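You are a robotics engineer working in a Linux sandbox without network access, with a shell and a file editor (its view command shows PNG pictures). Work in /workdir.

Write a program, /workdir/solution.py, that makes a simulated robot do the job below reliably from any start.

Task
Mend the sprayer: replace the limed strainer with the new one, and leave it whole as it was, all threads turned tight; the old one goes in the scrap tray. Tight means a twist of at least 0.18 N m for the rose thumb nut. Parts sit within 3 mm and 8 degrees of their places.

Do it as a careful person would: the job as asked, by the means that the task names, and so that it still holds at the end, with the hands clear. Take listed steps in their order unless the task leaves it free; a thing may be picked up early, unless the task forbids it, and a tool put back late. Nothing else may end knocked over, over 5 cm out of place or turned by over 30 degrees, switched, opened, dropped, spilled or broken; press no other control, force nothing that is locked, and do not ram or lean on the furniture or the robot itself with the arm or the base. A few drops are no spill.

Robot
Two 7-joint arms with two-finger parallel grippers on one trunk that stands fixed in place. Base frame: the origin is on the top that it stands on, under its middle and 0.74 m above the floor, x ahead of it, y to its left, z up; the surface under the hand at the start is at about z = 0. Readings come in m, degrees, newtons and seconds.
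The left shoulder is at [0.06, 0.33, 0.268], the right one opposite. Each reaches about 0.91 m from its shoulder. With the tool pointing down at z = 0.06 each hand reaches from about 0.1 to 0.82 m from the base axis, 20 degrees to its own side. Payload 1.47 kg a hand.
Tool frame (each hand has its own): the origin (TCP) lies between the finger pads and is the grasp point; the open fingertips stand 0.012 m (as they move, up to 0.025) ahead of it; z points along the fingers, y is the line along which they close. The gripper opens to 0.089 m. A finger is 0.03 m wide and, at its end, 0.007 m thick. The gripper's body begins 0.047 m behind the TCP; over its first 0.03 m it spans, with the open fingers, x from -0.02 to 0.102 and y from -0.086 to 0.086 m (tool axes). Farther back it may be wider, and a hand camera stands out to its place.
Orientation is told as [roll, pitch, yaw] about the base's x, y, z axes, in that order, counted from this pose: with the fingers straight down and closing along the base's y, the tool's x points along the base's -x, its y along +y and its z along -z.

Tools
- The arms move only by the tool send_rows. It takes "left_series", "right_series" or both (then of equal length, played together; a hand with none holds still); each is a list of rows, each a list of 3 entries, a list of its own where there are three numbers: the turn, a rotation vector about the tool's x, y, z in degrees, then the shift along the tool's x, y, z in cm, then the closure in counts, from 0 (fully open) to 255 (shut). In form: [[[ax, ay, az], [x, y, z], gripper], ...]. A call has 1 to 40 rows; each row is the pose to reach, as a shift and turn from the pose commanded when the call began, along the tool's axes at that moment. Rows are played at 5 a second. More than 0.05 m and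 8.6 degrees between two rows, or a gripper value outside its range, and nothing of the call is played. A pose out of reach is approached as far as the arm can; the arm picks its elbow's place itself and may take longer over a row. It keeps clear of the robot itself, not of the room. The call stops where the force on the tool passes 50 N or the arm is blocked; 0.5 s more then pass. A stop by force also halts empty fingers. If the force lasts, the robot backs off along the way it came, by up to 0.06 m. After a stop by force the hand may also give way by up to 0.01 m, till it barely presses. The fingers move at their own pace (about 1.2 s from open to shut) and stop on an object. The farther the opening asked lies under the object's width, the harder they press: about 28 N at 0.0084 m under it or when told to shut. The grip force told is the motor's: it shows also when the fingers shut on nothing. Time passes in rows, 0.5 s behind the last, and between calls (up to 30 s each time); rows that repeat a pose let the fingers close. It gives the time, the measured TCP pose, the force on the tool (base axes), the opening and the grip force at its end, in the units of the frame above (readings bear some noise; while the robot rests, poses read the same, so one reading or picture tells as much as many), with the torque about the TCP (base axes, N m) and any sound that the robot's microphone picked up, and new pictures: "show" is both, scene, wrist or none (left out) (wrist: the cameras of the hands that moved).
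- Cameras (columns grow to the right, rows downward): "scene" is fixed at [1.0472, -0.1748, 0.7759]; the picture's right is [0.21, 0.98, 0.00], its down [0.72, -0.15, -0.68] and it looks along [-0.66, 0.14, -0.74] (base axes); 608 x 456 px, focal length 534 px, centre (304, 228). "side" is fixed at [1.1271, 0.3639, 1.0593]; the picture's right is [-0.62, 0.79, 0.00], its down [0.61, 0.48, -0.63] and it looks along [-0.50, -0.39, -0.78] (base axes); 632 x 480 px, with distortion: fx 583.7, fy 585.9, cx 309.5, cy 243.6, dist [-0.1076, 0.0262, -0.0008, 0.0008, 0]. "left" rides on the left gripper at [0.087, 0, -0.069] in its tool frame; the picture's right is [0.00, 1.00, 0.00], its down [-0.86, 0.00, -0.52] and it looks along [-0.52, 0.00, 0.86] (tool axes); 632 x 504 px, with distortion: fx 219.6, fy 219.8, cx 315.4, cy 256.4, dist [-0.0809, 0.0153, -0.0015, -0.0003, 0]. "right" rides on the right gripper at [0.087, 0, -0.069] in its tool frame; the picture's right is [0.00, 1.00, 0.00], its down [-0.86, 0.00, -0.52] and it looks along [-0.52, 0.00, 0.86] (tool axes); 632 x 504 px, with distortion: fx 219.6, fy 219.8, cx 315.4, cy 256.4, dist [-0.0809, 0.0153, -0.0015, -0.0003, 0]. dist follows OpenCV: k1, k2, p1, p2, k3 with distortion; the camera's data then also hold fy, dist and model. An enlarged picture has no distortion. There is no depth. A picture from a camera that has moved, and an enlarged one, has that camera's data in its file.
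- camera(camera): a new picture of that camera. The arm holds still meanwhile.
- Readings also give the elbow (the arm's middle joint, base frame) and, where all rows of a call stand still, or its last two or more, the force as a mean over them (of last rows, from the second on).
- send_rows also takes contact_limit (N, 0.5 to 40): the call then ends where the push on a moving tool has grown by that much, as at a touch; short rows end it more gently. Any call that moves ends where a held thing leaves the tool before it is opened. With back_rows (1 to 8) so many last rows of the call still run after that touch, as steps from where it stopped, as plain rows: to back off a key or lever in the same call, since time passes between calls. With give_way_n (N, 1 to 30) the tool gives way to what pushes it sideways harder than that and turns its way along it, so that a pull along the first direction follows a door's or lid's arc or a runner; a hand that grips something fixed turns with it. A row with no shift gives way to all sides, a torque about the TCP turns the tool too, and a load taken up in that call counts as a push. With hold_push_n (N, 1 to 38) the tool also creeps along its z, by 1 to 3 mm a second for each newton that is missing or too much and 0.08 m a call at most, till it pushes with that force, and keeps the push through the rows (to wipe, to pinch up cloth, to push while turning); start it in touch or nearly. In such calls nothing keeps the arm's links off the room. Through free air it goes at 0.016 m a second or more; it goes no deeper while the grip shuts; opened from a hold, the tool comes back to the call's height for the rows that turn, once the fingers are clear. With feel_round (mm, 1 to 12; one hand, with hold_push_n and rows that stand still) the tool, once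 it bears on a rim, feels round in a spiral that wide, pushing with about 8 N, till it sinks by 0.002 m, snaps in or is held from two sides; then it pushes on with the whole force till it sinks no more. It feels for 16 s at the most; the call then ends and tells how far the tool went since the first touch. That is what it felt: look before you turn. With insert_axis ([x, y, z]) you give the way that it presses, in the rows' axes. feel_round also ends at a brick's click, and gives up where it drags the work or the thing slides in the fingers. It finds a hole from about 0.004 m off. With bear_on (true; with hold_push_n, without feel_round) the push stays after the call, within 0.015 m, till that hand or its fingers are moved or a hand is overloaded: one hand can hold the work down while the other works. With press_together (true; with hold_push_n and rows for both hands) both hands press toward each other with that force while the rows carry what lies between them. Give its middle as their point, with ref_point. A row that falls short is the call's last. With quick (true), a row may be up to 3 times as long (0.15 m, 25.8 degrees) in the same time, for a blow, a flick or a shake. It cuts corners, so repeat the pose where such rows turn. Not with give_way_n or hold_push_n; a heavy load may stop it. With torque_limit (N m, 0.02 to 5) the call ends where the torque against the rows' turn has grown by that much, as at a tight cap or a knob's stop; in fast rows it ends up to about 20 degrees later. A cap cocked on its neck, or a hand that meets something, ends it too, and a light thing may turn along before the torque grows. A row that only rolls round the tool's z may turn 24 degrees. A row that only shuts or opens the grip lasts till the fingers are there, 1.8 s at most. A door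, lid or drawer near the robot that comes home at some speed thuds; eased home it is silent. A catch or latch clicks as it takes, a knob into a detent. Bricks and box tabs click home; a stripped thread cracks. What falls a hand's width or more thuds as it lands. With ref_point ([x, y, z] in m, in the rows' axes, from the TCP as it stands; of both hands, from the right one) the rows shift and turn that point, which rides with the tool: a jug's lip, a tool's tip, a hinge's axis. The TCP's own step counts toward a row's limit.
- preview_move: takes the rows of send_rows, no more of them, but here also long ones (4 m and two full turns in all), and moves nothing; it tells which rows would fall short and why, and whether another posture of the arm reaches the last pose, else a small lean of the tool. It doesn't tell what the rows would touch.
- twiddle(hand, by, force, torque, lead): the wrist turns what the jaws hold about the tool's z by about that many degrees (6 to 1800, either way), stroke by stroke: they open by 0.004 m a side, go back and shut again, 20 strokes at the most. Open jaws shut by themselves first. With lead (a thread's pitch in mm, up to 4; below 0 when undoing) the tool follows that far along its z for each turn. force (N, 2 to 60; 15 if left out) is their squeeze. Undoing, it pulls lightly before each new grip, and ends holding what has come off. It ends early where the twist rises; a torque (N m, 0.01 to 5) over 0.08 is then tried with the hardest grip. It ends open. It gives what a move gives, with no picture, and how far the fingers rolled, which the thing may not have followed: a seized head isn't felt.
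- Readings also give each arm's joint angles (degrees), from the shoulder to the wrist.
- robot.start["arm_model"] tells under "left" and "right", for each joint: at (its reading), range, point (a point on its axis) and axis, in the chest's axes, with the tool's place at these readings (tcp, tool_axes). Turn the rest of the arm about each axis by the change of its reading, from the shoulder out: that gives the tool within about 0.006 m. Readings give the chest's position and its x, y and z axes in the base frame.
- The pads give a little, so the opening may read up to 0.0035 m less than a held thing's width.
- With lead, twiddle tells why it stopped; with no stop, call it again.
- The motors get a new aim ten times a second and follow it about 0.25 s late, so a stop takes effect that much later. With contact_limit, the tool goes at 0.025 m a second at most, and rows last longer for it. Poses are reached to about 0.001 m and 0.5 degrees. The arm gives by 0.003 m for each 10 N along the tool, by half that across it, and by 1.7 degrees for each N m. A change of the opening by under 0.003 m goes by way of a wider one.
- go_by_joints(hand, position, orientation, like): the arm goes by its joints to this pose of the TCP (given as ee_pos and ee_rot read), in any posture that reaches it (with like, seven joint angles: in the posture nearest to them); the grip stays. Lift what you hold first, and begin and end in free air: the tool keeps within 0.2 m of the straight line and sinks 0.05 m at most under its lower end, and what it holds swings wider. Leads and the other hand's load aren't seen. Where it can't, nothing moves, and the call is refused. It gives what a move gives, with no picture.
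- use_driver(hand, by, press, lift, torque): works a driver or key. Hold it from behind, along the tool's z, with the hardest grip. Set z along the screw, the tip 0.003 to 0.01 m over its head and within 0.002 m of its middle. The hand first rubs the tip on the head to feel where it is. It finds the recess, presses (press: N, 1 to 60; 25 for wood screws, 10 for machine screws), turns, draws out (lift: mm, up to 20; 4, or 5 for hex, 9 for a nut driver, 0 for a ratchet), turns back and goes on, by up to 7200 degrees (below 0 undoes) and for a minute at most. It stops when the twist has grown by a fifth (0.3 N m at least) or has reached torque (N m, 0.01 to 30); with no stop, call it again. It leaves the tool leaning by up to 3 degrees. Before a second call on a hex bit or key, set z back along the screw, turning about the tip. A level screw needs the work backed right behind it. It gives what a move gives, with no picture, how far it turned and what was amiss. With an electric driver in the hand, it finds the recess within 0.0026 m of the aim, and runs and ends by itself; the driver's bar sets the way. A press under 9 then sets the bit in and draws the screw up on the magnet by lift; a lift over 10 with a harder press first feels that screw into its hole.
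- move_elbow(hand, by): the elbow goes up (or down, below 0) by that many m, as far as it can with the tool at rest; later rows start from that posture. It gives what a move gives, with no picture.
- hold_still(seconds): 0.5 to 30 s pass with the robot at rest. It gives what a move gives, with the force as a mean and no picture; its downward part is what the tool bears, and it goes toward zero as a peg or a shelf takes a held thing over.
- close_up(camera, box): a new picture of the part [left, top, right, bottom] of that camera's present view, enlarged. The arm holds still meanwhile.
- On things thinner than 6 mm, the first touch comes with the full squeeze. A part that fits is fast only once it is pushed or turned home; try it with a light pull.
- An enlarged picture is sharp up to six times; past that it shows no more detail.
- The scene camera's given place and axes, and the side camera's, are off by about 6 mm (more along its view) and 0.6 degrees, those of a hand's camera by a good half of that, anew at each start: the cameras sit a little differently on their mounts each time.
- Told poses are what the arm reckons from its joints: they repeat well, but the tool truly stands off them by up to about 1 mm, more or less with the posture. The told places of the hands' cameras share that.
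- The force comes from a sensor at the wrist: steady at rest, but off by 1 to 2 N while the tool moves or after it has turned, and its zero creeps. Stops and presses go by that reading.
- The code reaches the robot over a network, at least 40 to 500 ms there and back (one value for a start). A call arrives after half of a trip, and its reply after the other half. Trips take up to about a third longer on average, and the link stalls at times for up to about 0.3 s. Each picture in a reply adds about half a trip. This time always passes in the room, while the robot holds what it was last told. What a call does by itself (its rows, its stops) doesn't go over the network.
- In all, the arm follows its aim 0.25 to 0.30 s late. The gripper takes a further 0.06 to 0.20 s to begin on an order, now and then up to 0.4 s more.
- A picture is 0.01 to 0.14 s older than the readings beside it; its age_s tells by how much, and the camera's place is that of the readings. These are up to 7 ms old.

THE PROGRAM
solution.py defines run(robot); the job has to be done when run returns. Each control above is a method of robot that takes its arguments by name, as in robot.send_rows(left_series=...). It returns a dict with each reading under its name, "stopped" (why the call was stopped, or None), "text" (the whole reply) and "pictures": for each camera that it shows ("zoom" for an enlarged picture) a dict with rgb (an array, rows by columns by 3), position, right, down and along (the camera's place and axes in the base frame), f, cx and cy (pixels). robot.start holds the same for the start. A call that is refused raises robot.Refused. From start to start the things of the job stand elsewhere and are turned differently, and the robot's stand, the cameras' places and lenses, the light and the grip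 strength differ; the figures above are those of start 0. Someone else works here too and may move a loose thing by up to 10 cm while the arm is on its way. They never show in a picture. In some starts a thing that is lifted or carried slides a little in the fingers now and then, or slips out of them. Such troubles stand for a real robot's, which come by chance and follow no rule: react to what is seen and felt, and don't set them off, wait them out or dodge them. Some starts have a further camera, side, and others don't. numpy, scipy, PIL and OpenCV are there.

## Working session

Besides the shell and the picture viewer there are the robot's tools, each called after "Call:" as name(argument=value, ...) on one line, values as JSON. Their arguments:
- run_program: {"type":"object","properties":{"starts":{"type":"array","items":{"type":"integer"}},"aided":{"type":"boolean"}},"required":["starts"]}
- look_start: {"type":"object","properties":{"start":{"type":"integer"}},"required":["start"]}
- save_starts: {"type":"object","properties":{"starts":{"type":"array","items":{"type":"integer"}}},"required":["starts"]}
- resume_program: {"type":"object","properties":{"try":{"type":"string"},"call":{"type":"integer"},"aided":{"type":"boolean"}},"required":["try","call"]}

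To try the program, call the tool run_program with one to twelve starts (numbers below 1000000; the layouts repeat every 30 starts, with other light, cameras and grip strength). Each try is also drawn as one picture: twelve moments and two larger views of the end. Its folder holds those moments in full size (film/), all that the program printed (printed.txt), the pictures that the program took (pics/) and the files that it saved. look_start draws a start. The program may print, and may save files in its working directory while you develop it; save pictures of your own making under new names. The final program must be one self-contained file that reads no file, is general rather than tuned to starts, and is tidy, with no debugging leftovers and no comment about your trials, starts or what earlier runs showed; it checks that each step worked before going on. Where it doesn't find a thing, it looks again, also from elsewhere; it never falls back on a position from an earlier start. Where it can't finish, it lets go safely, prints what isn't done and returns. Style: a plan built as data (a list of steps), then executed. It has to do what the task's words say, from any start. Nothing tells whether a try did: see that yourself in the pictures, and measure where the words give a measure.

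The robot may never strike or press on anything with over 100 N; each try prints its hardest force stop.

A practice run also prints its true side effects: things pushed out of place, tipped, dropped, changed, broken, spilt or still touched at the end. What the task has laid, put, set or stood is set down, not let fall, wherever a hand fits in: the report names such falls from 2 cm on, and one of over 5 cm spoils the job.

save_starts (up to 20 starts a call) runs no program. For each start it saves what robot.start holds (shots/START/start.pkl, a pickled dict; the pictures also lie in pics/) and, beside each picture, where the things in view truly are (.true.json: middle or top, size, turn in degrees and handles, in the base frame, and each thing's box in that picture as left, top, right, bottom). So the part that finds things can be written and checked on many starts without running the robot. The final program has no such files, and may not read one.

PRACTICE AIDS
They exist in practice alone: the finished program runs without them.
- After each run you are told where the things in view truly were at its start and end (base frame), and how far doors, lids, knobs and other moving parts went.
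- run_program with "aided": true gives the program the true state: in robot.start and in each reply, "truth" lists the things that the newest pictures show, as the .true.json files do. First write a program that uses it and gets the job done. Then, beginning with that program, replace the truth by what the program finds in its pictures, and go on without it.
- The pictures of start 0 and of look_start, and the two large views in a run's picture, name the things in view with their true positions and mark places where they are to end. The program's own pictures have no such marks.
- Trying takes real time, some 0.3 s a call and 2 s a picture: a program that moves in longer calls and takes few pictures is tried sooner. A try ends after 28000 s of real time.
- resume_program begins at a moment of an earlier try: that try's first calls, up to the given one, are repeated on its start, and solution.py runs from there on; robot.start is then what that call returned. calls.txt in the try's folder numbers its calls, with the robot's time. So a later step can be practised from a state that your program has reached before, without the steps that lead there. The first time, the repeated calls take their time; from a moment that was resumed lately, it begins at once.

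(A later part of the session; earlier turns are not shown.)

```bash
cd /workdir; sed -n 421,900p src/e_job.py; cat dev/dbg.py
```

```text
        """Sets the held part on a bare place, as near to upright as the hand can turn it."""
        self.inspect_load()
        load = self.arm.load
        tilt, _ = resting_tilt(lean_of(load.pose.axis))
        self.set_down(self.carry_over(self.placings(self.arm, load, self.free_spots(load.part), tilt)))

    def confirm_resting(self, part):
        """Looks whether a part lies where it was set down."""
        near = self.bench.loose.pop(part).centre
        fit = self.fit_resting(self.close_up(near, part.radius + 0.028), part, near, 0.016)
        if fit.good:
            self.bench.loose[part] = fit.pose
        else:
            self.search(part.name, lambda views: self.spot_part(views, part), near)

    def lay_aside(self, part):
        self.take(part)
        self.put_on_bench()
        self.confirm_resting(part)

    def tray_has_moved(self):
        """Looks at the tray again. Tells whether it is elsewhere than was thought."""
        before = self.bench.tray
        self.search("scrap tray", self.spot_tray, at_height(before, 0), [self.eyes.look(self.arm.side)])
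        return flat_distance(before, self.bench.tray) > 0.008 or abs(wrap(2 * (before.yaw - self.bench.tray.yaw))) > 16

    def scrap(self, part):
        self.take(part, self.tray_tilt(self.arm)[0])
        self.inspect_load()
        for _ in range(4):
            tilts = (resting_tilt(lean_of(self.arm.load.pose.axis))[0], *TILTS)
            options = (self.placings(self.arm, self.arm.load, self.tray_spots(), tilt) for tilt in tilts)
            tool = self.carry_over(next(filter(None, options), []))
            if not self.tray_has_moved():
                break
        self.set_down(tool)
        self.confirm_resting(part)
        if not self.bench.in_tray(self.bench.loose[part].centre):
            raise Setback(f"the {part.name} lies outside the tray")

    # putting together

    def take_upright(self, part):
        """Gets a part square into the fingers, setting it down and taking it anew as needed."""
        for _ in range(6):
            self.take(part)
            if self.sits_square():
                return
            self.put_on_bench()
        raise Setback(f"the {part.name} will not sit square in the fingers")

    def sits_square(self):
        part, pose = self.arm.load
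        bite = fingertip(2 * part.radius) - pose.centre[2] + part.waist
        return abs(lean_of(pose.axis)) < 10 and abs(pose.centre[0]) < 0.009 and 0.005 < bite < part.height - 0.001

    def over_stud(self, axes):
        """The pose near these axes that holds the part upright just over the stud's tip."""
        part, pose = self.arm.load
        axes = rotation(swing(axes @ pose.axis, UP)) @ axes
        return Tool(self.bench.stud + (STUD_TOP + 0.02 + part.foot) * UP - axes @ pose.centre, axes)

    def carry_to_stud(self):
        arm, part = self.arm, self.arm.load.part
        tools = [self.over_stud(tool_axes(arm.bearing(self.bench.stud) + roll))
                 for roll in np.arange(self.rolls[0], self.rolls[1] + 1, 15)]
        homes = [tool.shifted((part.seat - STUD_TOP - 0.02) * UP) for tool in tools]
        costs = arm.strain(homes, opening_for(part), fingers=False)
        if not any(arm.travel(tools[k], then=homes[k]) for k in np.argsort(costs)[:8] if np.isfinite(costs[k])):
            raise Setback(f"the {part.name} cannot be brought over the stud")

    def slide_on(self):
        """Lowers the held part over the stud, feeling for the hole if it meets the tip."""
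        arm, part = self.arm, self.arm.load.part
        arm.glide(self.over_stud(arm.aim.axes).shifted(-0.008 * UP))
        for _ in range(3):
            arm.feel((part.seat - 0.004 - self.load_height()) * UP, 4, 0.012)
            if self.load_height() < part.seat + 0.002:
                break
            arm.play([arm.aim] * 2, hold_push_n=8, feel_round=3, insert_axis=(arm.aim.axes.T @ -UP).tolist())
        fit = refine(self.close_up(self.seated(part), part.radius + 0.018), part,
                     Pose(self.seated(part), UP), np.eye(3)[:2], arm.tool.axes[:, 1])
        return fit.good and flat_distance(fit.pose.centre, self.bench.stud) < 0.003

    def mount(self, part):
        """Puts a part on the stud."""
        arm = self.arm
        if part in self.bench.on_stud:
            return
        self.take_upright(part)
        self.carry_to_stud()
        if not (self.inspect_load() and self.sits_square()):
            self.put_on_bench()
            raise Setback(f"the {part.name} shifted in the fingers")
        if not self.slide_on():
            arm.feel((STUD_TOP + 0.025 - self.load_height()) * UP, 12, 0.025)
            raise Setback(f"the {part.name} did not go down over the stud")
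        arm.release(opening_for(part))
        self.bench.on_stud.append(part)
        arm.glide(arm.aim.shifted((0.168 - arm.aim.position[2]) * UP))
        if not self.is_on_stud(part):
            self.bench.on_stud.remove(part)
            raise Setback(f"the {part.name} is not seen in its place")

    # turning the nut

    def nut_height(self):
        """The height of the nut's underside on the stud, as the hand's camera sees it."""
        heights = np.arange(ROSE_TOP - 0.002, STUD_TOP + 0.002, 0.001)
        guesses = np.array([[*self.bench.stud[:2], height + NUT.foot, *UP] for height in heights])
        fit = fit_part(self.close_up(self.seated(NUT), 0.03), NUT, guesses, [UP, self.arm.tool.axes[:, 1]])
        if not fit.good:
            raise Setback("the thumb nut is not seen on the stud")
        return fit.pose.centre[2] - NUT.foot

    def straddle_nut(self):
        """Brings the open fingers down on both sides of the nut; gives its height."""
        arm, stud = self.arm, self.bench.stud
        yaw = arm.bearing(stud) + np.clip(arm.present_stance[5], *self.rolls)
        if not arm.travel(Tool(stud + 0.165 * UP, tool_axes(yaw)), opening=opening_for(NUT)):
            raise Setback("the hand cannot get over the thumb nut")
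        height = self.nut_height()
        tool = grasp_pose(NUT, stud + (height + NUT.foot) * UP, yaw, 0, ROSE_TOP)
        if arm.feel(tool.position - arm.aim.position, 4, 0.022):
            arm.glide(tool.backed_off(0.03))
            raise Setback("the fingers met something beside the thumb nut")
        return height

    def swing_back(self, roll):
        """Lets go of the nut and rolls the hand to where the next stroke begins."""
        self.arm.load = None
        self.arm.roll(roll - self.arm.present_stance[5], 2 * NUT.radius + 0.011)

    def stroke(self, angle, squeeze, pull=0.0, **limits):
        """Grips the nut and turns it, following its thread. Tells whether a limit ended that."""
        ended = self.arm.roll(angle, 2 * NUT.radius - squeeze, PITCH * angle / 360 + pull, **limits)
        if not self.arm.grips(NUT):
            raise Setback("the fingers lost the thumb nut")
        return ended

    def undo_nut(self):
        """Turns the nut off, stroke by stroke, till a light pull takes it along."""
        arm, (low, high) = self.arm, self.rolls
        height = self.straddle_nut()
        for count in range(int(11 * 360 / (high - low))):
            self.swing_back(low)
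            if count == 0:
                self.stroke(45, 2 * NUT.radius, step=5)
            self.stroke(high - arm.present_stance[5], FIRM)
            height = min(height + PITCH * (high - low) / 360, NUT.seat + 0.001)
            self.note_load(NUT, Pose(self.bench.stud + (height + NUT.foot) * UP, UP))
            rest = arm.aim
            if not arm.feel(0.005 * UP, 3, 0.006):
                self.lift_clear()
                return
            arm.play([rest])
        self.swing_back(high)
        raise Setback("the thumb nut does not come off")

    def tighten_nut(self):
        """Runs the nut down with a light grip, then turns it tight in small measured steps."""
        arm, (low, high) = self.arm, self.rolls
        self.straddle_nut()
        for count in range(int(11 * 360 / (high - low))):
            self.swing_back(high)
            if self.stroke(low - high, LIGHT, -0.0008 * (count == 0), torque_limit=0.1):
                break
        self.swing_back(min(arm.present_stance[5] + 60, high))
        self.recentre()
        rest = arm.twist
        twists = [0.0]
        while max(twists) < TIGHT_AIM and len(twists) < 24:
            self.stroke(-3 if twists[-1] > 0.06 else -6, 2 * NUT.radius)
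            twists.append(arm.twist - rest)
        arm.release(opening_for(NUT))
        arm.glide(arm.aim.shifted(0.03 * UP))
        if self.nut_height() > ROSE_TOP + 0.0015:
            raise Setback("the thumb nut is not down on the rose")
        if max(twists) < TIGHT + 0.03:
            raise Setback(f"the twist reached only {max(twists):.2f} N m")
        print(f"The thumb nut is down on the rose, turned to {max(twists):.2f} N m.")

    def recentre(self):
        """Sets the open hand square on the stud's axis again."""
        arm, stud = self.arm, self.bench.stud
        arm.glide(Tool(at_height(stud, arm.aim.position[2]), tool_axes(arm.bearing(stud) + arm.present_stance[5])))

    # ending

    def withdraw(self):
        """Lifts the empty hand clear of the work."""
        stance = self.arm.present_stance
        stance[:5] = np.clip(stance[0], 0.25, 0.55), stance[1], 0.33, 0, 0
        if not self.arm.travel(self.arm.tool_at(stance)):
            self.arm.glide(self.arm.aim.shifted(0.04 * UP))

    def after_slip(self):
        """Opens the emptied fingers and sees whether the part came to rest on the stud."""
        arm, part = self.arm, self.arm.load.part
        near_stud = flat_distance(self.load_pose().centre, self.bench.stud) < 0.05
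        arm.release(opening_for(part))
        if part in self.bench.on_stud:
            self.bench.on_stud.remove(part)
        arm.glide(arm.aim.shifted(np.clip(0.168 - arm.aim.position[2], 0, 0.07) * UP))
        if near_stud and self.is_on_stud(part):
            self.bench.on_stud.append(part)

    def let_go(self):
        """Sets down whatever is held, where it is if no better place can be reached."""
        if self.arm.load:
            try:
                self.put_on_bench()
            except Setback:
                if self.arm.load and self.arm.grips(self.arm.load.part):
                    self.arm.feel(-self.arm.aim.position[2] * UP, 3, 0.012)
        self.arm.release(min(self.arm.width + 0.015, FULL_OPENING))


# ------------------------------------------------------------------- the plan

class Step(NamedTuple):
    what: str
    skill: Callable
    arguments: tuple = ()


PLAN = [
    Step("find the things on the bench", Job.survey),
    Step("measure the sprayer", Job.gauge),
    Step("undo the thumb nut and lay it aside", Job.lay_aside, (NUT,)),
    Step("lift the rose off and lay it aside", Job.lay_aside, (ROSE,)),
    Step("put the limed strainer in the scrap tray", Job.scrap, (OLD,)),
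    Step("put the new strainer on the stud", Job.mount, (NEW,)),
    Step("put the rose back", Job.mount, (ROSE,)),
    Step("put the thumb nut back", Job.mount, (NUT,)),
    Step("turn the thumb nut tight", Job.tighten_nut),
    Step("take the hand clear", Job.withdraw),
]
ATTEMPTS = 5


def carry_out(step, job, troubles):
    """Tries a step till it works. Tells whether it did."""
    slipped = False
    for _ in range(ATTEMPTS):
        try:
            if slipped and job.arm.load:
                job.after_slip()
            step.skill(job, *step.arguments)
            return True
        except troubles as trouble:
            print(f"Setback while trying to {step.what}: {trouble}.")
            slipped = isinstance(trouble, Slipped)
    return False


def run(robot):
    job, troubles = Job(robot), (Setback, robot.Refused)
    for index, step in enumerate(PLAN):
        if not carry_out(step, job, troubles):
            for ending in (Step("let go", Job.let_go), PLAN[-1]):
                carry_out(ending, job, troubles)
            print("Not done: " + "; ".join(rest.what for rest in PLAN[index:-1] or PLAN[-1:]) + ".")
            return
        print(f"Done: {step.what}.")


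# ---- development wrapper (not part of the final program)
import time as _time, pickle as _pickle, functools as _ft, traceback as _tb
np.set_printoptions(precision=4, suppress=True, linewidth=200)
_LOG=[]; _S={'n':0,'truth':None,'t':0}
def _log(*a):
    with open('log.txt','a') as f: print(f"[{_S['n']} {_S['t']}]",*a,file=f)
class _Proxy:
    def __init__(s,r): s._r=r; s.start=r.start; s.Refused=r.Refused
    def __getattr__(s,name):
        f=getattr(s._r,name)
        def call(**kw):
            try: rep=f(**kw)
            except Exception as e:
                _log('REFUSED',name,e); raise
            _S['n']+=1; _S['t']=rep.get('time',_S['t'])
            if name=='send_rows':
                h='left' if 'left_series' in kw else 'right'
                extra=[l for l in rep['text'].split('\n') if not l.startswith(('left_','right_','left joints allow','right joints allow','chest','time'))]
                _log('  rows',h[0],len(kw[h+'_series']),{k:v for k,v in kw.items() if 'series' not in k and k!='insert_axis'} or '',rep[h+'_ee_pos'],rep[h+'_ee_rot'],'F',rep[h+'_force'],'Mz',rep[h+'_moment'][2],'w',rep[h+'_width'],rep[h+'_finger_force'],'q',[round(q) for q in rep[h+'_joint angles']],*extra)
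            elif name=='preview_move' and 'every row' not in rep['text']: _log('  preview',rep['text'][-200:])
            if rep.get('truth'):
                tr={t['name']:(t['centre'],t.get('tilt')) for t in rep['truth'] if 'centre' in t}
                old=_S['truth'] or {}
                ch={k:v for k,v in tr.items() if old.get(k)!=v}
                if ch: _log('     TRUTH',ch)
                _S['truth']={**old,**tr}
            return rep
        return call
def _fmt(x):
    if isinstance(x,Part): return x.name
    if isinstance(x,Fit): return f"Fit({x.pose.centre} {x.pose.axis.round(2)} e={x.edge:.2f} c={x.colour:.2f})"
    if isinstance(x,View): return x.camera
    if isinstance(x,(bool,np.bool_,float,int,str,type(None))): return str(round(x,4) if isinstance(x,float) else x)
    if isinstance(x,np.ndarray) and x.size<8: return str(x)
    if isinstance(x,tuple) and not isinstance(x,Tool): return '('+' '.join(_fmt(v) for v in x)+')'
    return ''
def _wrap(f,name):
    @_ft.wraps(f)
    def g(*a,**k):
        t=_time.process_time(); r=f(*a,**k)
        _log(name,*[_fmt(v) for v in a if isinstance(v,(Part,View))],'->',_fmt(r),(_fmt(a[0].arm.load.pose) if name=='inspect_load' else _fmt(a[0].bench.stud) if name in('gauge','is_on_stud') else a[0].arm.side if name=='choose_arm' else ''),f'{_time.process_time()-t:.1f}s'); return r
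    return g
for _n in ('fit_part','find_leaflet','fit_tray','find_handle','solve_mount'): globals()[_n]=_wrap(globals()[_n],_n)
for _n in ('choose_arm','hover_for','inspect_load','is_on_stud','slide_on','nut_height','tray_tilt','tray_has_moved','fit_resting'):
    if hasattr(Job,_n): setattr(Job,_n,_wrap(getattr(Job,_n),_n))
_print=print
def print(*a,**k):
    if 'file' not in k: _log('###',*a)
    _print(*a,**k)
_carry=carry_out
def carry_out(step,job,troubles):
    r=_carry(step,job,troubles)
    with open('state.txt','a') as f:
        b=job.bench; L=lambda v:None if v is None else np.asarray(v).tolist()
        _print(repr(dict(n=_S['n'],what=step.what,side=job.arm.side,stud=L(b.stud),handle=b.handle,leaflet=L(b.leaflet),tray=L(b.tray),on=[p.name for p in b.on_stud],loose={p.name:L(v) for p,v in b.loose.items()},mount=L(job.eyes.mounts[job.arm.side]),rolls=L(job.rolls),opening=job.arm.opening,gains={k:L(v) for k,v in job.eyes.gains.items()})),file=f)
    return r
_run=run
def run(robot):
    t=_time.process_time()
    _run(_Proxy(robot))
    print('cpu',round(_time.process_time()-t))
```

Call:
run_program(starts=[0], aided=true)

```text
start 0: the program ran to its end; ended at 401 s after 227 calls; force stops 0; side effects: none; picture: runs/007_start0/film.png
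truly, at the start (base frame, m): new strainer middle [0.265, 0.057, 0.011], turned 170.0 degrees; spray rose middle [0.4, -0.05, 0.092], turned -90.0 degrees; rose thumb nut middle [0.4, -0.05, 0.116], turned -90.0 degrees; gun scrap top [0.675, -0.04, 0.004], turned -4.0 degrees; leaflet middle [0.544, 0.205, 0.133], turned 13.0 degrees; scrap tray middle [0.675, -0.04, 0.014], turned -4.0 degrees
truly, at the end (base frame, m): new strainer middle [0.4, -0.05, 0.092], turned 161.0 degrees; spray rose middle [0.399, -0.05, 0.092], turned -91.0 degrees; rose thumb nut middle [0.4, -0.05, 0.116], turned -108.0 degrees; limed strainer middle [0.675, -0.035, 0.015], turned 144.0 degrees; gun scrap top [0.675, -0.04, 0.004], turned -4.0 degrees; leaflet middle [0.544, 0.205, 0.133], turned 13.0 degrees; scrap tray middle [0.675, -0.04, 0.014], turned -4.0 degrees
Done: find the things on the bench.
Done: measure the sprayer.
Done: undo the thumb nut and lay it aside.
Done: lift the rose off and lay it aside.
Done: put the limed strainer in the scrap tray.
Setback while trying to put the new strainer on the stud: the new strainer shifted in the fingers.
Done: put the new strainer on the stud.
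Done: put the rose back.
Done: put the thumb nut back.
The thumb nut is down on the rose, turned to 0.30 N m.
Done: turn the thumb nut tight.
Done: take the hand clear.
cpu 11
```

View /workdir/runs/007_start0/film.png

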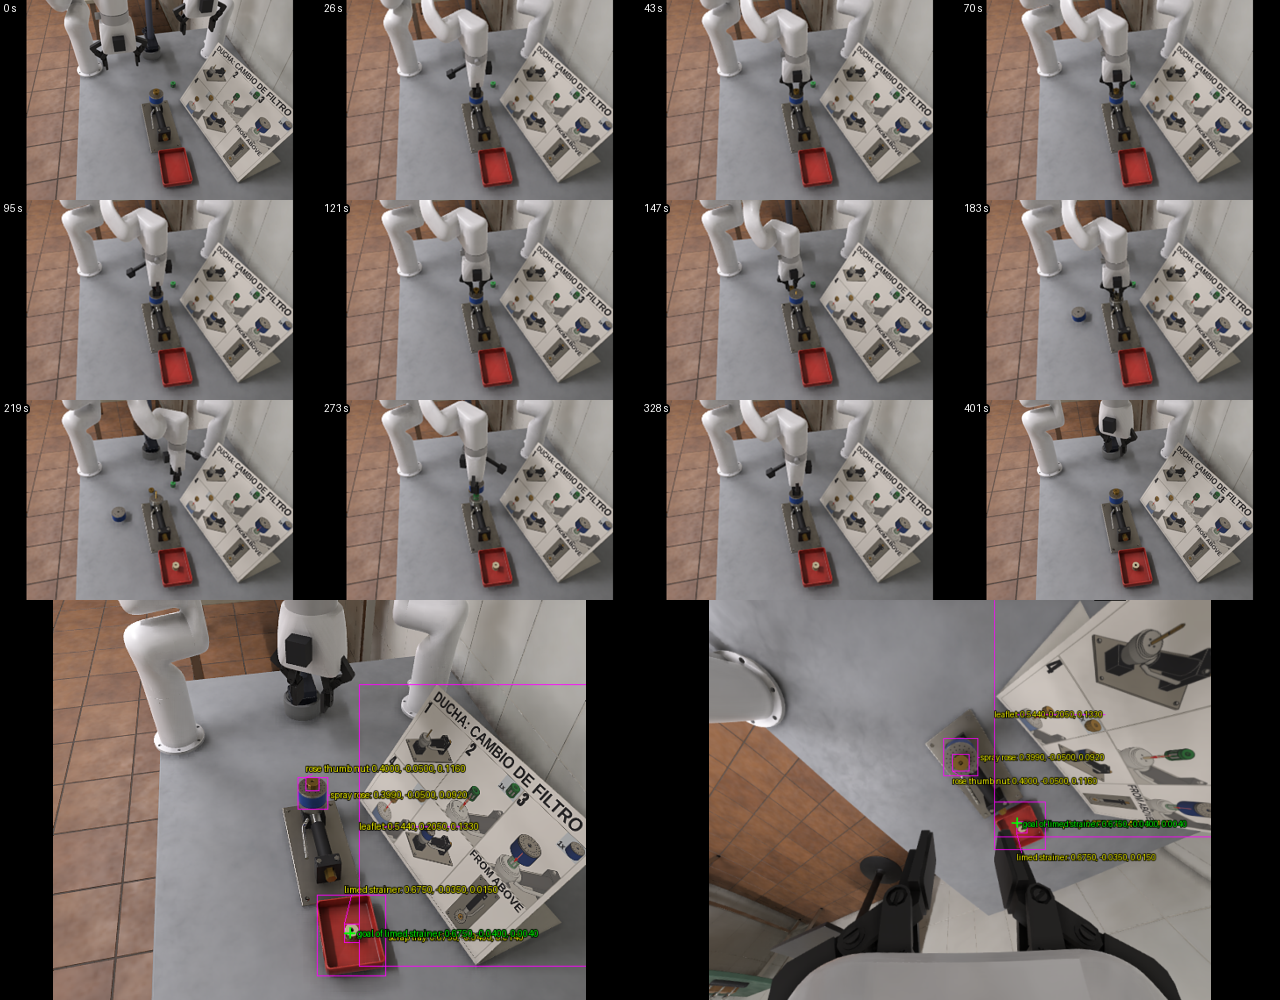

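```bash
cd /workdir; ls runs/007_start0; cut -c1-260 runs/007_start0/log.txt | head -150
```

```text
calls.txt
film
film.png
log.txt
pics
printed.txt
solution.py
state.txt
[1 0]      TRUTH {'new strainer': ([0.265, 0.057, 0.011], 0), 'spray rose': ([0.4, -0.05, 0.092], 0), 'rose thumb nut': ([0.4, -0.05, 0.116], 0), 'leaflet': ([0.544, 0.205, 0.133], 0), 'scrap tray': ([0.675, -0.04, 0.014], 0)}
[1 0] fit_part right rose -> Fit([ 0.4027 -0.0451  0.0915] [0. 0. 1.] e=0.35 c=0.87)  0.2s
[1 0] find_leaflet -> ((0.5717 0.1139 13.25) 1.2019)  2.3s
[1 0] fit_tray -> ((0.6823 -0.0377 -4.0) 0.7774)  0.3s
[2 0] fit_part right new strainer -> Fit([0.266  0.0618 0.011 ] [0. 0. 1.] e=0.46 c=0.89)  0.1s
[2 0] fit_resting right new strainer -> Fit([0.266  0.0618 0.011 ] [0. 0. 1.] e=0.46 c=0.89)  0.1s
[2 0] tray_tilt -> (0 1.0983)  0.2s
[2 0] tray_tilt -> (0 0.2252)  0.0s
[2 0] choose_arm -> None right 0.4s
[4 6.8]   rows l 9  [0.33, 0.2581, 0.5999] [0.1, -0.1, 29.9] F [0.2, -0.3, -0.6] Mz -0.01 w 0.0888 0.0 q [39, -12, -16, 61, -5, 131, -130]
[4 6.8] ### Done: find the things on the bench.
[6 8.6]   rows r 5  [0.4026, -0.0445, 0.2145] [-0.4, -0.1, -5.4] F [0.0, -0.2, 0.2] Mz 0.0 w 0.0888 0.1 q [92, -6, -50, 123, -5, 61, -131]
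[7 8.6] fit_part right rose -> Fit([ 0.4019 -0.0463  0.097 ] [0. 0. 1.] e=0.37 c=0.54)  0.1s
[7 8.6] fit_part right thumb nut -> Fit([ 0.4017 -0.0461  0.1245] [0. 0. 1.] e=0.45 c=0.87)  0.0s
[10 12.5]   rows r 12  [0.4027, -0.0448, 0.165] [-0.1, 0.3, -95.2] F [-1.4, -2.3, 1.5] Mz -0.05 w 0.0888 0.0 q [84, 0, -44, 128, 0, 52, -45]
[11 12.5] fit_part right rose -> Fit([ 0.4032 -0.0511  0.0969] [0. 0. 1.] e=0.36 c=0.55)  0.1s
[11 12.5] fit_part right thumb nut -> Fit([ 0.4033 -0.0507  0.1244] [0. 0. 1.] e=0.42 c=0.40)  0.0s
[13 16.1]   rows r 12  [0.4023, -0.0454, 0.2152] [-0.2, 0.2, 174.6] F [-1.6, -3.1, 1.8] Mz -0.07 w 0.0888 0.0 q [85, -6, -44, 124, -4, 60, 49]
[14 16.1] fit_part right rose -> Fit([ 0.3974 -0.0526  0.0973] [0. 0. 1.] e=0.38 c=0.49)  0.1s
[14 16.1] fit_part right thumb nut -> Fit([ 0.3978 -0.0528  0.1248] [0. 0. 1.] e=0.46 c=0.82)  0.0s
[17 20.0]   rows r 12  [0.403, -0.0452, 0.1645] [0.1, 0.2, 84.7] F [-1.3, -2.0, 1.4] Mz -0.05 w 0.0888 0.0 q [77, 0, -38, 128, 0, 52, 135]
[18 20.0] fit_part right rose -> Fit([ 0.396  -0.0475  0.0974] [0. 0. 1.] e=0.36 c=0.72)  0.1s
[18 20.0] fit_part right thumb nut -> Fit([ 0.3959 -0.048   0.1249] [0. 0. 1.] e=0.46 c=0.92)  0.0s
[18 20.0] solve_mount -> ([-0.0042 -0.0028  0.004   0.4555  0.1943  0.19  ] [ 0.3996 -0.0493  0.119 ] 0.0002)  0.0s
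[18 20.0] find_handle -> (2.0 5.824)  0.0s
[18 20.0] ### Done: measure the sprayer.
[20 22.0]   rows r 1  [0.3994, -0.0493, 0.1648] [0.1, 0.1, 84.6] F [-1.1, -2.0, 1.5] Mz -0.04 w 0.0433 0.1 q [77, -1, -37, 129, -1, 52, 136]
[21 22.0] fit_part right thumb nut -> Fit([ 0.3996 -0.0493  0.119 ] [0. 0. 1.] e=0.47 c=0.93)  0.1s
[21 22.0] nut_height -> 0.108  0.1s
[22 24.4]   rows r 7 {'contact_limit': 4} [0.3997, -0.0494, 0.1365] [0.2, 0.1, 84.6] F [-0.1, -0.2, 0.2] Mz -0.01 w 0.0433 0.0 q [76, 2, -37, 131, 2, 48, 134]
[23 25.9]   rows r 2  [0.3997, -0.0495, 0.1364] [0.2, 0.1, 84.6] F [0.0, -0.1, 0.1] Mz -0.01 w 0.0359 0.0 q [76, 2, -37, 131, 2, 47, 134]
[24 29.1]   rows r 10  [0.3998, -0.0497, 0.1366] [0.1, -0.2, 129.8] F [-0.5, -0.8, 0.6] Mz -0.02 w 0.0252 28.1 q [74, 2, -34, 131, 2, 47, 88]
[25 32.0]   rows r 11  [0.4007, -0.0501, 0.1372] [0.2, -0.2, -5.1] F [2.0, -1.0, -1.2] Mz 0.05 w 0.0252 27.6 q [61, 2, -21, 131, 1, 47, -136]
[25 32.0]      TRUTH {'rose thumb nut': ([0.4, -0.05, 0.117], 0)}
[26 33.4]   rows r 5 {'contact_limit': 3} [0.4007, -0.0501, 0.1372] [0.2, -0.2, -5.1] F [0.0, -1.0, 0.1] Mz 0.03 w 0.0252 27.8 q [61, 2, -21, 131, 1, 47, -136] stopped in row 3 (right hand): the force on the tool changed by as much as was asked; the commanded 
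[27 34.2]   rows r 1  [0.4007, -0.0501, 0.1372] [0.2, -0.2, -5.3] F [1.0, -2.7, 0.2] Mz 0.02 w 0.0252 27.9 q [61, 2, -21, 131, 1, 47, -136]
[28 37.7]   rows r 13  [0.3999, -0.0492, 0.1372] [-0.2, 0.0, 84.6] F [-0.7, -1.8, 1.5] Mz -0.05 w 0.0363 0.0 q [57, 2, -17, 131, 0, 47, 135]
[29 41.4]   rows r 13  [0.401, -0.0501, 0.1379] [-0.1, -0.1, -5.2] F [0.9, -2.7, 0.9] Mz -0.03 w 0.0252 25.5 q [46, 2, -7, 131, 0, 47, -136]
[30 42.8]   rows r 5 {'contact_limit': 3} [0.401, -0.0501, 0.1379] [0.0, -0.1, -5.2] F [0.2, -0.7, -0.1] Mz 0.02 w 0.0252 25.1 q [46, 2, -7, 131, 0, 47, -136] stopped in row 4 (right hand): the force on the tool changed by as much as was asked; the commanded p
[31 43.6]   rows r 1  [0.401, -0.0501, 0.1379] [0.0, -0.1, -5.4] F [1.4, -2.7, 0.4] Mz 0.02 w 0.0252 24.7 q [46, 2, -7, 131, 0, 47, -135]
[32 47.3]   rows r 13  [0.4004, -0.0493, 0.1386] [-0.3, -0.3, 84.3] F [-0.7, -2.1, 1.5] Mz -0.05 w 0.0357 0.0 q [44, 1, -5, 131, 0, 47, 135]
[33 51.2]   rows r 13  [0.4008, -0.0501, 0.1392] [-0.1, -0.1, -5.4] F [1.3, -2.6, 0.6] Mz -0.02 w 0.0252 24.6 q [37, 1, 3, 131, 0, 48, -135]
[33 51.2]      TRUTH {'rose thumb nut': ([0.4, -0.05, 0.118], 0)}
[34 52.7]   rows r 5 {'contact_limit': 3} [0.4008, -0.0501, 0.1392] [0.1, -0.2, -5.2] F [2.4, -0.9, -0.7] Mz 0.0 w 0.0252 24.5 q [37, 1, 3, 131, 0, 47, -135] stopped in row 4 (right hand): the force on the tool changed by as much as was asked; the commanded po
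[35 53.5]   rows r 1  [0.4008, -0.0501, 0.1392] [0.1, -0.2, -5.2] F [2.5, -0.9, 0.1] Mz 0.01 w 0.0252 24.9 q [37, 1, 3, 131, 0, 47, -135]
[36 57.0]   rows r 13  [0.3997, -0.0498, 0.139] [-0.1, 0.1, 84.2] F [-0.7, -2.0, 1.1] Mz -0.05 w 0.0357 0.1 q [36, 1, 3, 131, 0, 48, 136]
[37 60.7]   rows r 13  [0.4005, -0.05, 0.1396] [-0.2, -0.1, -5.4] F [1.7, -2.6, 0.1] Mz -0.02 w 0.0252 24.7 q [30, 1, 9, 131, -1, 48, -135]
[37 60.7]      TRUTH {'rose thumb nut': ([0.4, -0.05, 0.119], 0)}
[38 62.0]   rows r 5 {'contact_limit': 3} [0.4005, -0.05, 0.1396] [-0.2, -0.1, -5.2] F [0.2, -0.6, -0.1] Mz 0.03 w 0.0252 24.2 q [30, 1, 9, 131, -1, 48, -135] stopped in row 3 (right hand): the force on the tool changed by as much as was asked; the commanded p
[39 62.9]   rows r 1  [0.4005, -0.05, 0.1396] [-0.3, -0.1, -5.4] F [1.3, -2.5, 0.2] Mz 0.02 w 0.0252 24.9 q [30, 1, 9, 131, -1, 48, -134]
[40 66.4]   rows r 13  [0.3995, -0.0491, 0.1394] [-0.1, 0.0, 84.4] F [-0.9, -1.8, 1.2] Mz -0.04 w 0.0363 0.1 q [31, 1, 9, 131, 0, 48, 136]
[41 70.3]   rows r 13  [0.4008, -0.0501, 0.1402] [-0.2, -0.2, -5.4] F [1.4, -2.2, 0.3] Mz -0.02 w 0.0252 25.2 q [26, 1, 14, 131, -1, 48, -134]
[41 70.3]      TRUTH {'rose thumb nut': ([0.4, -0.05, 0.12], 0)}
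[42 71.6]   rows r 5 {'contact_limit': 3} [0.4008, -0.05, 0.1402] [-0.3, -0.3, -5.2] F [2.6, -0.7, 0.0] Mz 0.0 w 0.0252 24.9 q [26, 1, 14, 131, -1, 48, -134] stopped in row 3 (right hand): the force on the tool changed by as much as was asked; the commanded po
[43 72.4]   rows r 1  [0.4009, -0.0501, 0.1402] [-0.1, 0.0, -5.2] F [1.6, -2.6, 0.0] Mz -0.03 w 0.0252 25.4 q [26, 1, 14, 131, -1, 48, -135]
[44 75.9]   rows r 13  [0.4001, -0.0495, 0.1401] [-0.1, -0.2, 84.5] F [-0.8, -1.9, 1.2] Mz -0.05 w 0.0363 0.0 q [28, 1, 12, 131, 0, 47, 135]
[45 79.8]   rows r 13  [0.4007, -0.0502, 0.1408] [0.0, -0.2, -5.4] F [1.4, -3.1, 0.2] Mz -0.02 w 0.0252 24.4 q [23, 1, 16, 131, -1, 48, -135]
[46 80.9]   rows r 5 {'contact_limit': 3} [0.4007, -0.0502, 0.1408] [0.0, -0.2, -5.2] F [0.2, -1.1, 0.2] Mz 0.03 w 0.0252 24.7 q [23, 1, 16, 131, -1, 48, -135] stopped in row 2 (right hand): the force on the tool changed by as much as was asked; the commanded 
[47 81.8]   rows r 1  [0.4007, -0.0502, 0.1408] [0.0, -0.3, -5.4] F [1.3, -2.8, 0.1] Mz 0.02 w 0.0252 24.4 q [23, 1, 16, 131, -1, 48, -135]
[48 85.5]   rows r 13  [0.3996, -0.049, 0.1406] [-0.2, 0.0, 84.3] F [-0.7, -2.0, 1.3] Mz -0.04 w 0.0359 0.1 q [26, 1, 14, 131, -1, 48, 136]
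[49 89.4]   rows r 13  [0.4009, -0.0502, 0.1411] [-0.1, -0.2, -5.3] F [2.1, -1.5, 0.0] Mz -0.01 w 0.0252 24.8 q [21, 1, 18, 131, -1, 48, -135]
[49 89.4]      TRUTH {'rose thumb nut': ([0.4, -0.05, 0.121], 0)}
[50 90.8]   rows r 5 {'contact_limit': 3} [0.4009, -0.0503, 0.1411] [0.0, -0.2, -5.4] F [2.8, -0.5, 0.0] Mz 0.02 w 0.0252 25.3 q [21, 1, 18, 131, -1, 48, -135] stopped in row 4 (right hand): the force on the tool changed by as much as was asked; the commanded 
[51 91.6]   rows r 1  [0.4009, -0.0502, 0.1411] [-0.1, -0.2, -5.4] F [2.6, -1.9, -1.1] Mz 0.01 w 0.0252 25.0 q [22, 1, 18, 131, -1, 48, -134]
[52 95.1]   rows r 13  [0.3997, -0.0495, 0.1416] [-0.2, -0.1, 84.5] F [-0.9, -1.9, 1.4] Mz -0.05 w 0.0359 0.0 q [24, 1, 16, 131, 0, 48, 135]
[53 99.0]   rows r 13  [0.401, -0.05, 0.1422] [-0.3, -0.1, -5.2] F [1.6, -2.8, 0.3] Mz -0.02 w 0.0252 26.1 q [20, 1, 19, 131, -1, 48, -135]
[53 99.0]      TRUTH {'rose thumb nut': ([0.4, -0.05, 0.122], 0)}
[54 100.1]   rows r 5 {'contact_limit': 3} [0.401, -0.0501, 0.1422] [-0.2, -0.1, -5.2] F [2.6, -1.1, 0.1] Mz -0.02 w 0.0252 25.4 q [20, 1, 19, 131, -1, 48, -135] stopped in row 2 (right hand): the force on the tool changed by as much as was asked; the commande
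[55 101.0]   rows r 1  [0.401, -0.0501, 0.1422] [-0.3, -0.2, -5.2] F [2.6, -0.9, 0.0] Mz -0.02 w 0.0252 25.9 q [20, 1, 19, 131, -1, 48, -135]
[56 104.7]   rows r 13  [0.3999, -0.0491, 0.1429] [-0.1, 0.0, 84.4] F [-1.2, -1.9, 1.3] Mz -0.05 w 0.0363 0.1 q [23, 1, 17, 131, 0, 48, 136]
[57 108.6]   rows r 13  [0.401, -0.0498, 0.143] [-0.1, -0.3, -5.1] F [2.1, -2.2, -0.2] Mz 0.0 w 0.0252 25.6 q [20, 1, 20, 131, -1, 48, -135]
[58 110.5]   rows r 5 {'contact_limit': 3} [0.4007, -0.0496, 0.1474] [0.0, -0.3, -5.3] F [0.9, -0.4, -0.1] Mz 0.0 w 0.0252 25.0 q [20, 0, 20, 131, 0, 49, -135] stopped in row 5 (right hand): the force on the tool changed by as much as was asked; the commanded 
[58 110.5]      TRUTH {'rose thumb nut': ([0.399, -0.05, 0.126], 0)}
[59 111.3]   rows r 1  [0.4007, -0.0498, 0.1432] [0.0, -0.4, -5.4] F [2.6, -1.0, 0.1] Mz 0.0 w 0.0252 25.0 q [20, 1, 20, 131, -1, 48, -134]
[59 111.3]      TRUTH {'rose thumb nut': ([0.4, -0.05, 0.122], 1)}
[60 115.0]   rows r 13  [0.3998, -0.0493, 0.1428] [-0.2, 0.0, 84.5] F [-1.2, -2.2, 1.6] Mz -0.05 w 0.0363 0.0 q [22, 1, 17, 131, -1, 48, 136]
[60 115.0]      TRUTH {'rose thumb nut': ([0.4, -0.05, 0.122], 0)}
[61 118.9]   rows r 13  [0.4012, -0.0499, 0.1436] [0.0, 0.0, -5.2] F [1.2, -2.5, 0.2] Mz 0.01 w 0.0252 24.9 q [19, 1, 20, 130, 0, 48, -135]
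[61 118.9]      TRUTH {'rose thumb nut': ([0.4, -0.05, 0.123], 0)}
[62 120.5]   rows r 5 {'contact_limit': 3} [0.4008, -0.0499, 0.1458] [0.1, 0.1, -5.4] F [0.6, -0.3, -0.3] Mz 0.0 w 0.0252 25.1 q [19, 1, 20, 130, 0, 49, -135] stopped in row 5 (right hand): the force on the tool changed by as much as was asked; the commanded p
[62 120.5]      TRUTH {'rose thumb nut': ([0.399, -0.05, 0.125], 0)}
[63 121.3]   rows r 1  [0.4006, -0.05, 0.1435] [0.1, 0.0, -5.5] F [2.6, -1.0, 0.0] Mz 0.0 w 0.0248 24.7 q [19, 1, 20, 131, 0, 48, -135]
[63 121.3]      TRUTH {'rose thumb nut': ([0.4, -0.05, 0.123], 1)}
[64 125.2]   rows r 13  [0.3998, -0.0494, 0.1439] [-0.1, -0.1, 84.6] F [-1.1, -2.3, 0.8] Mz -0.06 w 0.0359 0.0 q [22, 1, 18, 131, 0, 48, 135]
[64 125.2]      TRUTH {'rose thumb nut': ([0.4, -0.05, 0.122], 0)}
[65 128.9]   rows r 13  [0.401, -0.0498, 0.1443] [-0.1, -0.3, -5.3] F [1.5, -2.4, -0.1] Mz 0.0 w 0.0252 25.3 q [19, 1, 20, 131, -1, 48, -135]
[66 130.6]   rows r 5 {'contact_limit': 3} [0.4006, -0.05, 0.1467] [0.0, -0.2, -5.5] F [0.6, -0.5, -0.2] Mz 0.0 w 0.0252 25.3 q [19, 1, 20, 130, 0, 49, -135] stopped in row 5 (right hand): the force on the tool changed by as much as was asked; the commanded po
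[66 130.6]      TRUTH {'rose thumb nut': ([0.399, -0.05, 0.125], 0)}
[67 131.4]   rows r 1  [0.4005, -0.0497, 0.1449] [0.0, -0.3, -5.6] F [2.3, -1.2, 0.0] Mz 0.01 w 0.0252 25.6 q [19, 1, 20, 131, -1, 48, -134]
[67 131.4]      TRUTH {'rose thumb nut': ([0.4, -0.05, 0.123], 1)}
[68 134.9]   rows r 13  [0.4, -0.0494, 0.1445] [-0.2, 0.1, 84.4] F [-0.9, -1.9, 0.9] Mz -0.04 w 0.0363 0.1 q [21, 1, 18, 131, -1, 48, 136]
[68 134.9]      TRUTH {'rose thumb nut': ([0.4, -0.05, 0.122], 0)}
[69 138.6]   rows r 13  [0.4002, -0.0497, 0.1454] [0.1, -0.4, -5.3] F [1.8, -1.6, -0.3] Mz 0.0 w 0.0252 25.6 q [19, 1, 21, 131, 0, 48, -135]
[69 138.6]      TRUTH {'rose thumb nut': ([0.4, -0.05, 0.123], 1)}
[70 140.3]   rows r 5 {'contact_limit': 3} [0.4001, -0.0498, 0.1496] [0.0, -0.3, -5.3] F [0.8, -0.6, -0.8] Mz 0.0 w 0.0252 25.2 q [19, 0, 21, 130, 0, 49, -135]
[70 140.3]      TRUTH {'rose thumb nut': ([0.399, -0.05, 0.127], 0)}
[71 142.0]   rows r 5 {'contact_limit': 10} [0.3993, -0.0493, 0.1734] [0.1, -0.2, -5.4] F [0.0, 0.0, -0.5] Mz 0.0 w 0.0252 24.8 q [19, -2, 21, 129, 1, 53, -136]
[71 142.0]      TRUTH {'rose thumb nut': ([0.399, -0.049, 0.151], 0)}
[72 142.0]      TRUTH {'limed strainer': ([0.4, -0.05, 0.092], 0)}
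[72 142.0] fit_part right thumb nut -> Fit([ 0.3984 -0.0485  0.1543] [-0. -0.  1.] e=0.43 c=0.89)  0.2s
[72 142.0] inspect_load -> True ([0.0013 0.0006 0.0189] [-0.007  0.    -1.   ]) 0.3s
[74 144.8]   rows r 7  [0.2806, -0.0494, 0.069] [0.0, -0.5, 7.1] F [0.4, 0.3, -0.4] Mz 0.02 w 0.0252 25.4 q [26, -4, 27, 152, 3, 32, -138]
[74 144.8]      TRUTH {'rose thumb nut': ([0.28, -0.05, 0.047], 1)}
[75 146.7]   rows r 6 {'contact_limit': 3} [0.2811, -0.05, 0.0443] [0.0, -0.5, 7.0] F [-0.1, 0.2, -0.4] Mz 0.01 w 0.0252 25.3 q [25, 0, 27, 153, -1, 27, -134]
[75 146.7]      TRUTH {'rose thumb nut': ([0.281, -0.05, 0.022], 1)}
[76 149.2]   rows r 11 {'contact_limit': 3} [0.2813, -0.0501, 0.0303] [0.0, -0.5, 7.1] F [0.1, 0.0, 0.2] Mz 0.01 w 0.0252 25.4 q [25, 4, 26, 153, -5, 24, -132] stopped in row 9 (right hand): the force on the tool changed by as much as was asked; the commanded 
[76 149.2]      TRUTH {'rose thumb nut': ([0.281, -0.05, 0.008], 0)}
[77 150.5]   rows r 1  [0.2813, -0.0502, 0.0302] [0.0, -0.5, 7.1] F [0.2, 0.1, -0.2] Mz 0.01 w 0.0433 0.0 q [25, 4, 26, 153, -5, 24, -132]
[78 151.8]   rows r 3  [0.2812, -0.0496, 0.0801] [0.1, -0.5, 7.1] F [0.1, 0.3, -0.1] Mz 0.0 w 0.0433 0.1 q [26, -7, 27, 152, 5, 34, -139]
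[79 151.8] fit_part right thumb nut -> Fit([ 0.2807 -0.0498  0.011 ] [0. 0. 1.] e=0.50 c=0.86)  0.1s
[79 151.8] fit_resting right thumb nut -> Fit([ 0.2807 -0.0498  0.011 ] [0. 0. 1.] e=0.50 c=0.86)  0.1s
[79 151.8] ### Done: undo the thumb nut and lay it aside.
[81 154.1]   rows r 5  [0.4005, -0.0504, 0.1652] [-0.1, 0.0, -5.5] F [0.1, -0.2, 0.1] Mz -0.01 w 0.0752 0.2 q [19, -1, 20, 129, 0, 52, -135]
[81 154.1] hover_for rose -> (174.572 0)  0.0s
[82 154.1] fit_part right rose -> Fit([ 0.4    -0.0493  0.0915] [0. 0. 1.] e=0.42 c=0.67)  0.1s
[83 155.3]   rows r 1  [0.4001, -0.05, 0.1654] [-0.1, 0.0, -5.5] F [0.0, -0.3, -0.1] Mz -0.01 w 0.0752 0.1 q [19, -1, 20, 129, 0, 52, -135]
[84 158.8]   rows r 14 {'contact_limit': 4} [0.3997, -0.0491, 0.1052] [-0.2, 0.0, -5.5] F [-0.1, 0.0, 0.2] Mz 0.0 w 0.0752 0.2 q [19, 6, 20, 133, -3, 42, -133]
[85 160.2]   rows r 1  [0.3999, -0.0491, 0.1055] [-0.1, 0.0, -5.5] F [0.0, -0.8, 0.7] Mz 0.0 w 0.0575 24.7 q [19, 6, 20, 133, -3, 42, -133]
[85 160.2]      TRUTH {'spray rose': ([0.4, -0.049, 0.092], 0)}
[86 163.7]   rows r 14 {'contact_limit': 10} [0.3999, -0.049, 0.1737] [-0.1, 0.0, -5.5] F [-0.1, 0.2, -0.7] Mz -0.01 w 0.0575 24.5 q [19, -2, 20, 128, 1, 54, -135]
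[86 163.7]      TRUTH {'spray rose': ([0.4, -0.049, 0.16], 0)}
[87 163.7] fit_part right rose -> Fit([ 0.4007 -0.0482  0.1589] [-0.01  0.    1.  ] e=0.45 c=0.77)  0.2s
[87 163.7] inspect_load -> True ([0.0003 0.0009 0.014 ] [-0. -0. -1.]) 0.2s
[88 163.7]      TRUTH {'spray rose': ([0.4, -0.049, 0.159], 0)}
[89 166.8]   rows r 8  [0.3994, -0.2099, 0.0706] [0.0, 0.0, -25.3] F [-0.7, -0.1, 0.0] Mz -0.02 w 0.0575 24.0 q [10, -4, 10, 151, 1, 33, -136]
[89 166.8]      TRUTH {'spray rose': ([0.399, -0.21, 0.057], 0)}
[90 168.6]   rows r 6 {'contact_limit': 3} [0.3999, -0.2097, 0.0441] [-0.1, 0.1, -25.3] F [0.0, -0.1, -0.6] Mz 0.0 w 0.0575 24.8 q [10, 1, 10, 151, 0, 27, -135]
[90 168.6]      TRUTH {'spray rose': ([0.4, -0.21, 0.03], 0)}
[91 171.3]   rows r 11 {'contact_limit': 3} [0.3999, -0.2101, 0.0305] [-0.1, 0.0, -25.3] F [0.1, 0.2, 0.1] Mz -0.01 w 0.0575 24.2 q [10, 4, 10, 152, -2, 25, -134] stopped in row 10 (right hand): the force on the tool changed by as much as was asked; the comman
[91 171.3]      TRUTH {'spray rose': ([0.4, -0.21, 0.017], 0)}
[92 172.6]   rows r 1  [0.3999, -0.2102, 0.0305] [-0.1, 0.0, -25.3] F [0.0, -0.1, 0.0] Mz 0.0 w 0.0752 0.1 q [10, 4, 10, 152, -2, 25, -134]
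[93 173.9]   rows r 3  [0.3989, -0.2104, 0.0809] [0.0, 0.0, -25.3] F [-0.4, -0.2, 0.1] Mz -0.02 w 0.0752 0.1 q [10, -6, 10, 151, 2, 35, -136]
[94 173.9] fit_part right rose -> Fit([ 0.3996 -0.2099  0.0165] [0. 0. 1.] e=0.44 c=0.60)  0.1s
[94 173.9] fit_resting right rose -> Fit([ 0.3996 -0.2099  0.0165] [0. 0. 1.] e=0.44 c=0.60)  0.1s
[94 173.9] ### Done: lift the rose off and lay it aside.
[94 173.9] tray_tilt -> (0 0.551)  0.2s
[96 176.8]   rows r 8  [0.3996, -0.0487, 0.1703] [0.0, 0.0, -5.7] F [0.4, 0.7, -0.5] Mz 0.01 w 0.0412 0.0 q [20, -2, 19, 129, 1, 53, -135]
[96 176.8] hover_for limed strainer -> (174.572 0)  0.0s
[97 176.8] fit_part right limed strainer -> Fit([ 0.3998 -0.0498  0.092 ] [0. 0. 1.] e=0.35 c=0.95)  0.1s
[98 178.1]   rows r 1  [0.4006, -0.0504, 0.17] [0.1, 0.0, -5.2] F [0.2, 0.6, -0.3] Mz 0.02 w 0.0412 0.1 q [20, -2, 19, 129, 1, 53, -136]
[99 181.5]   rows r 14 {'contact_limit': 4} [0.4001, -0.0499, 0.1101] [0.1, 0.0, -5.2] F [0.0, 0.1, 0.1] Mz 0.0 w 0.0412 0.0 q [20, 5, 19, 133, -2, 43, -134]
[100 183.0]   rows r 1  [0.4, -0.0499, 0.1101] [0.1, 0.0, -5.2] F [0.1, 0.1, 0.2] Mz 0.0 w 0.0239 24.7 q [20, 5, 19, 133, -2, 43, -134]
[101 186.3]   rows r 13 {'contact_limit': 10} [0.3996, -0.0497, 0.1727] [0.1, 0.0, -5.2] F [0.0, -0.1, -0.2] Mz -0.01 w 0.0239 24.7 q [20, -2, 19, 129, 1, 53, -136]
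[101 186.3]      TRUTH {'limed strainer': ([0.4, -0.05, 0.155], 0)}
[102 186.3] fit_part right limed strainer -> Fit([ 0.4007 -0.0491  0.1538] [-0.02 -0.    1.  ] e=0.32 c=0.93)  0.2s
[102 186.3] inspect_load -> True ([0.     0.0005 0.0181] [ 0. -0. -1.]) 0.3s
[103 186.3]      TRUTH {'limed strainer': ([0.4, -0.05, 0.154], 0)}
[104 190.7]   rows r 11  [0.6825, -0.0371, 0.0746] [0.3, 0.0, -64.8] F [-0.8, -1.7, 0.9] Mz -0.04 w 0.0239 24.9 q [21, 54, 7, 61, -6, 64, -87]
[104 190.7]      TRUTH {'limed strainer': ([0.682, -0.037, 0.056], 0)}
[105 190.7]      TRUTH {'limed strainer': ([0.682, -0.037, 0.057], 0)}
```

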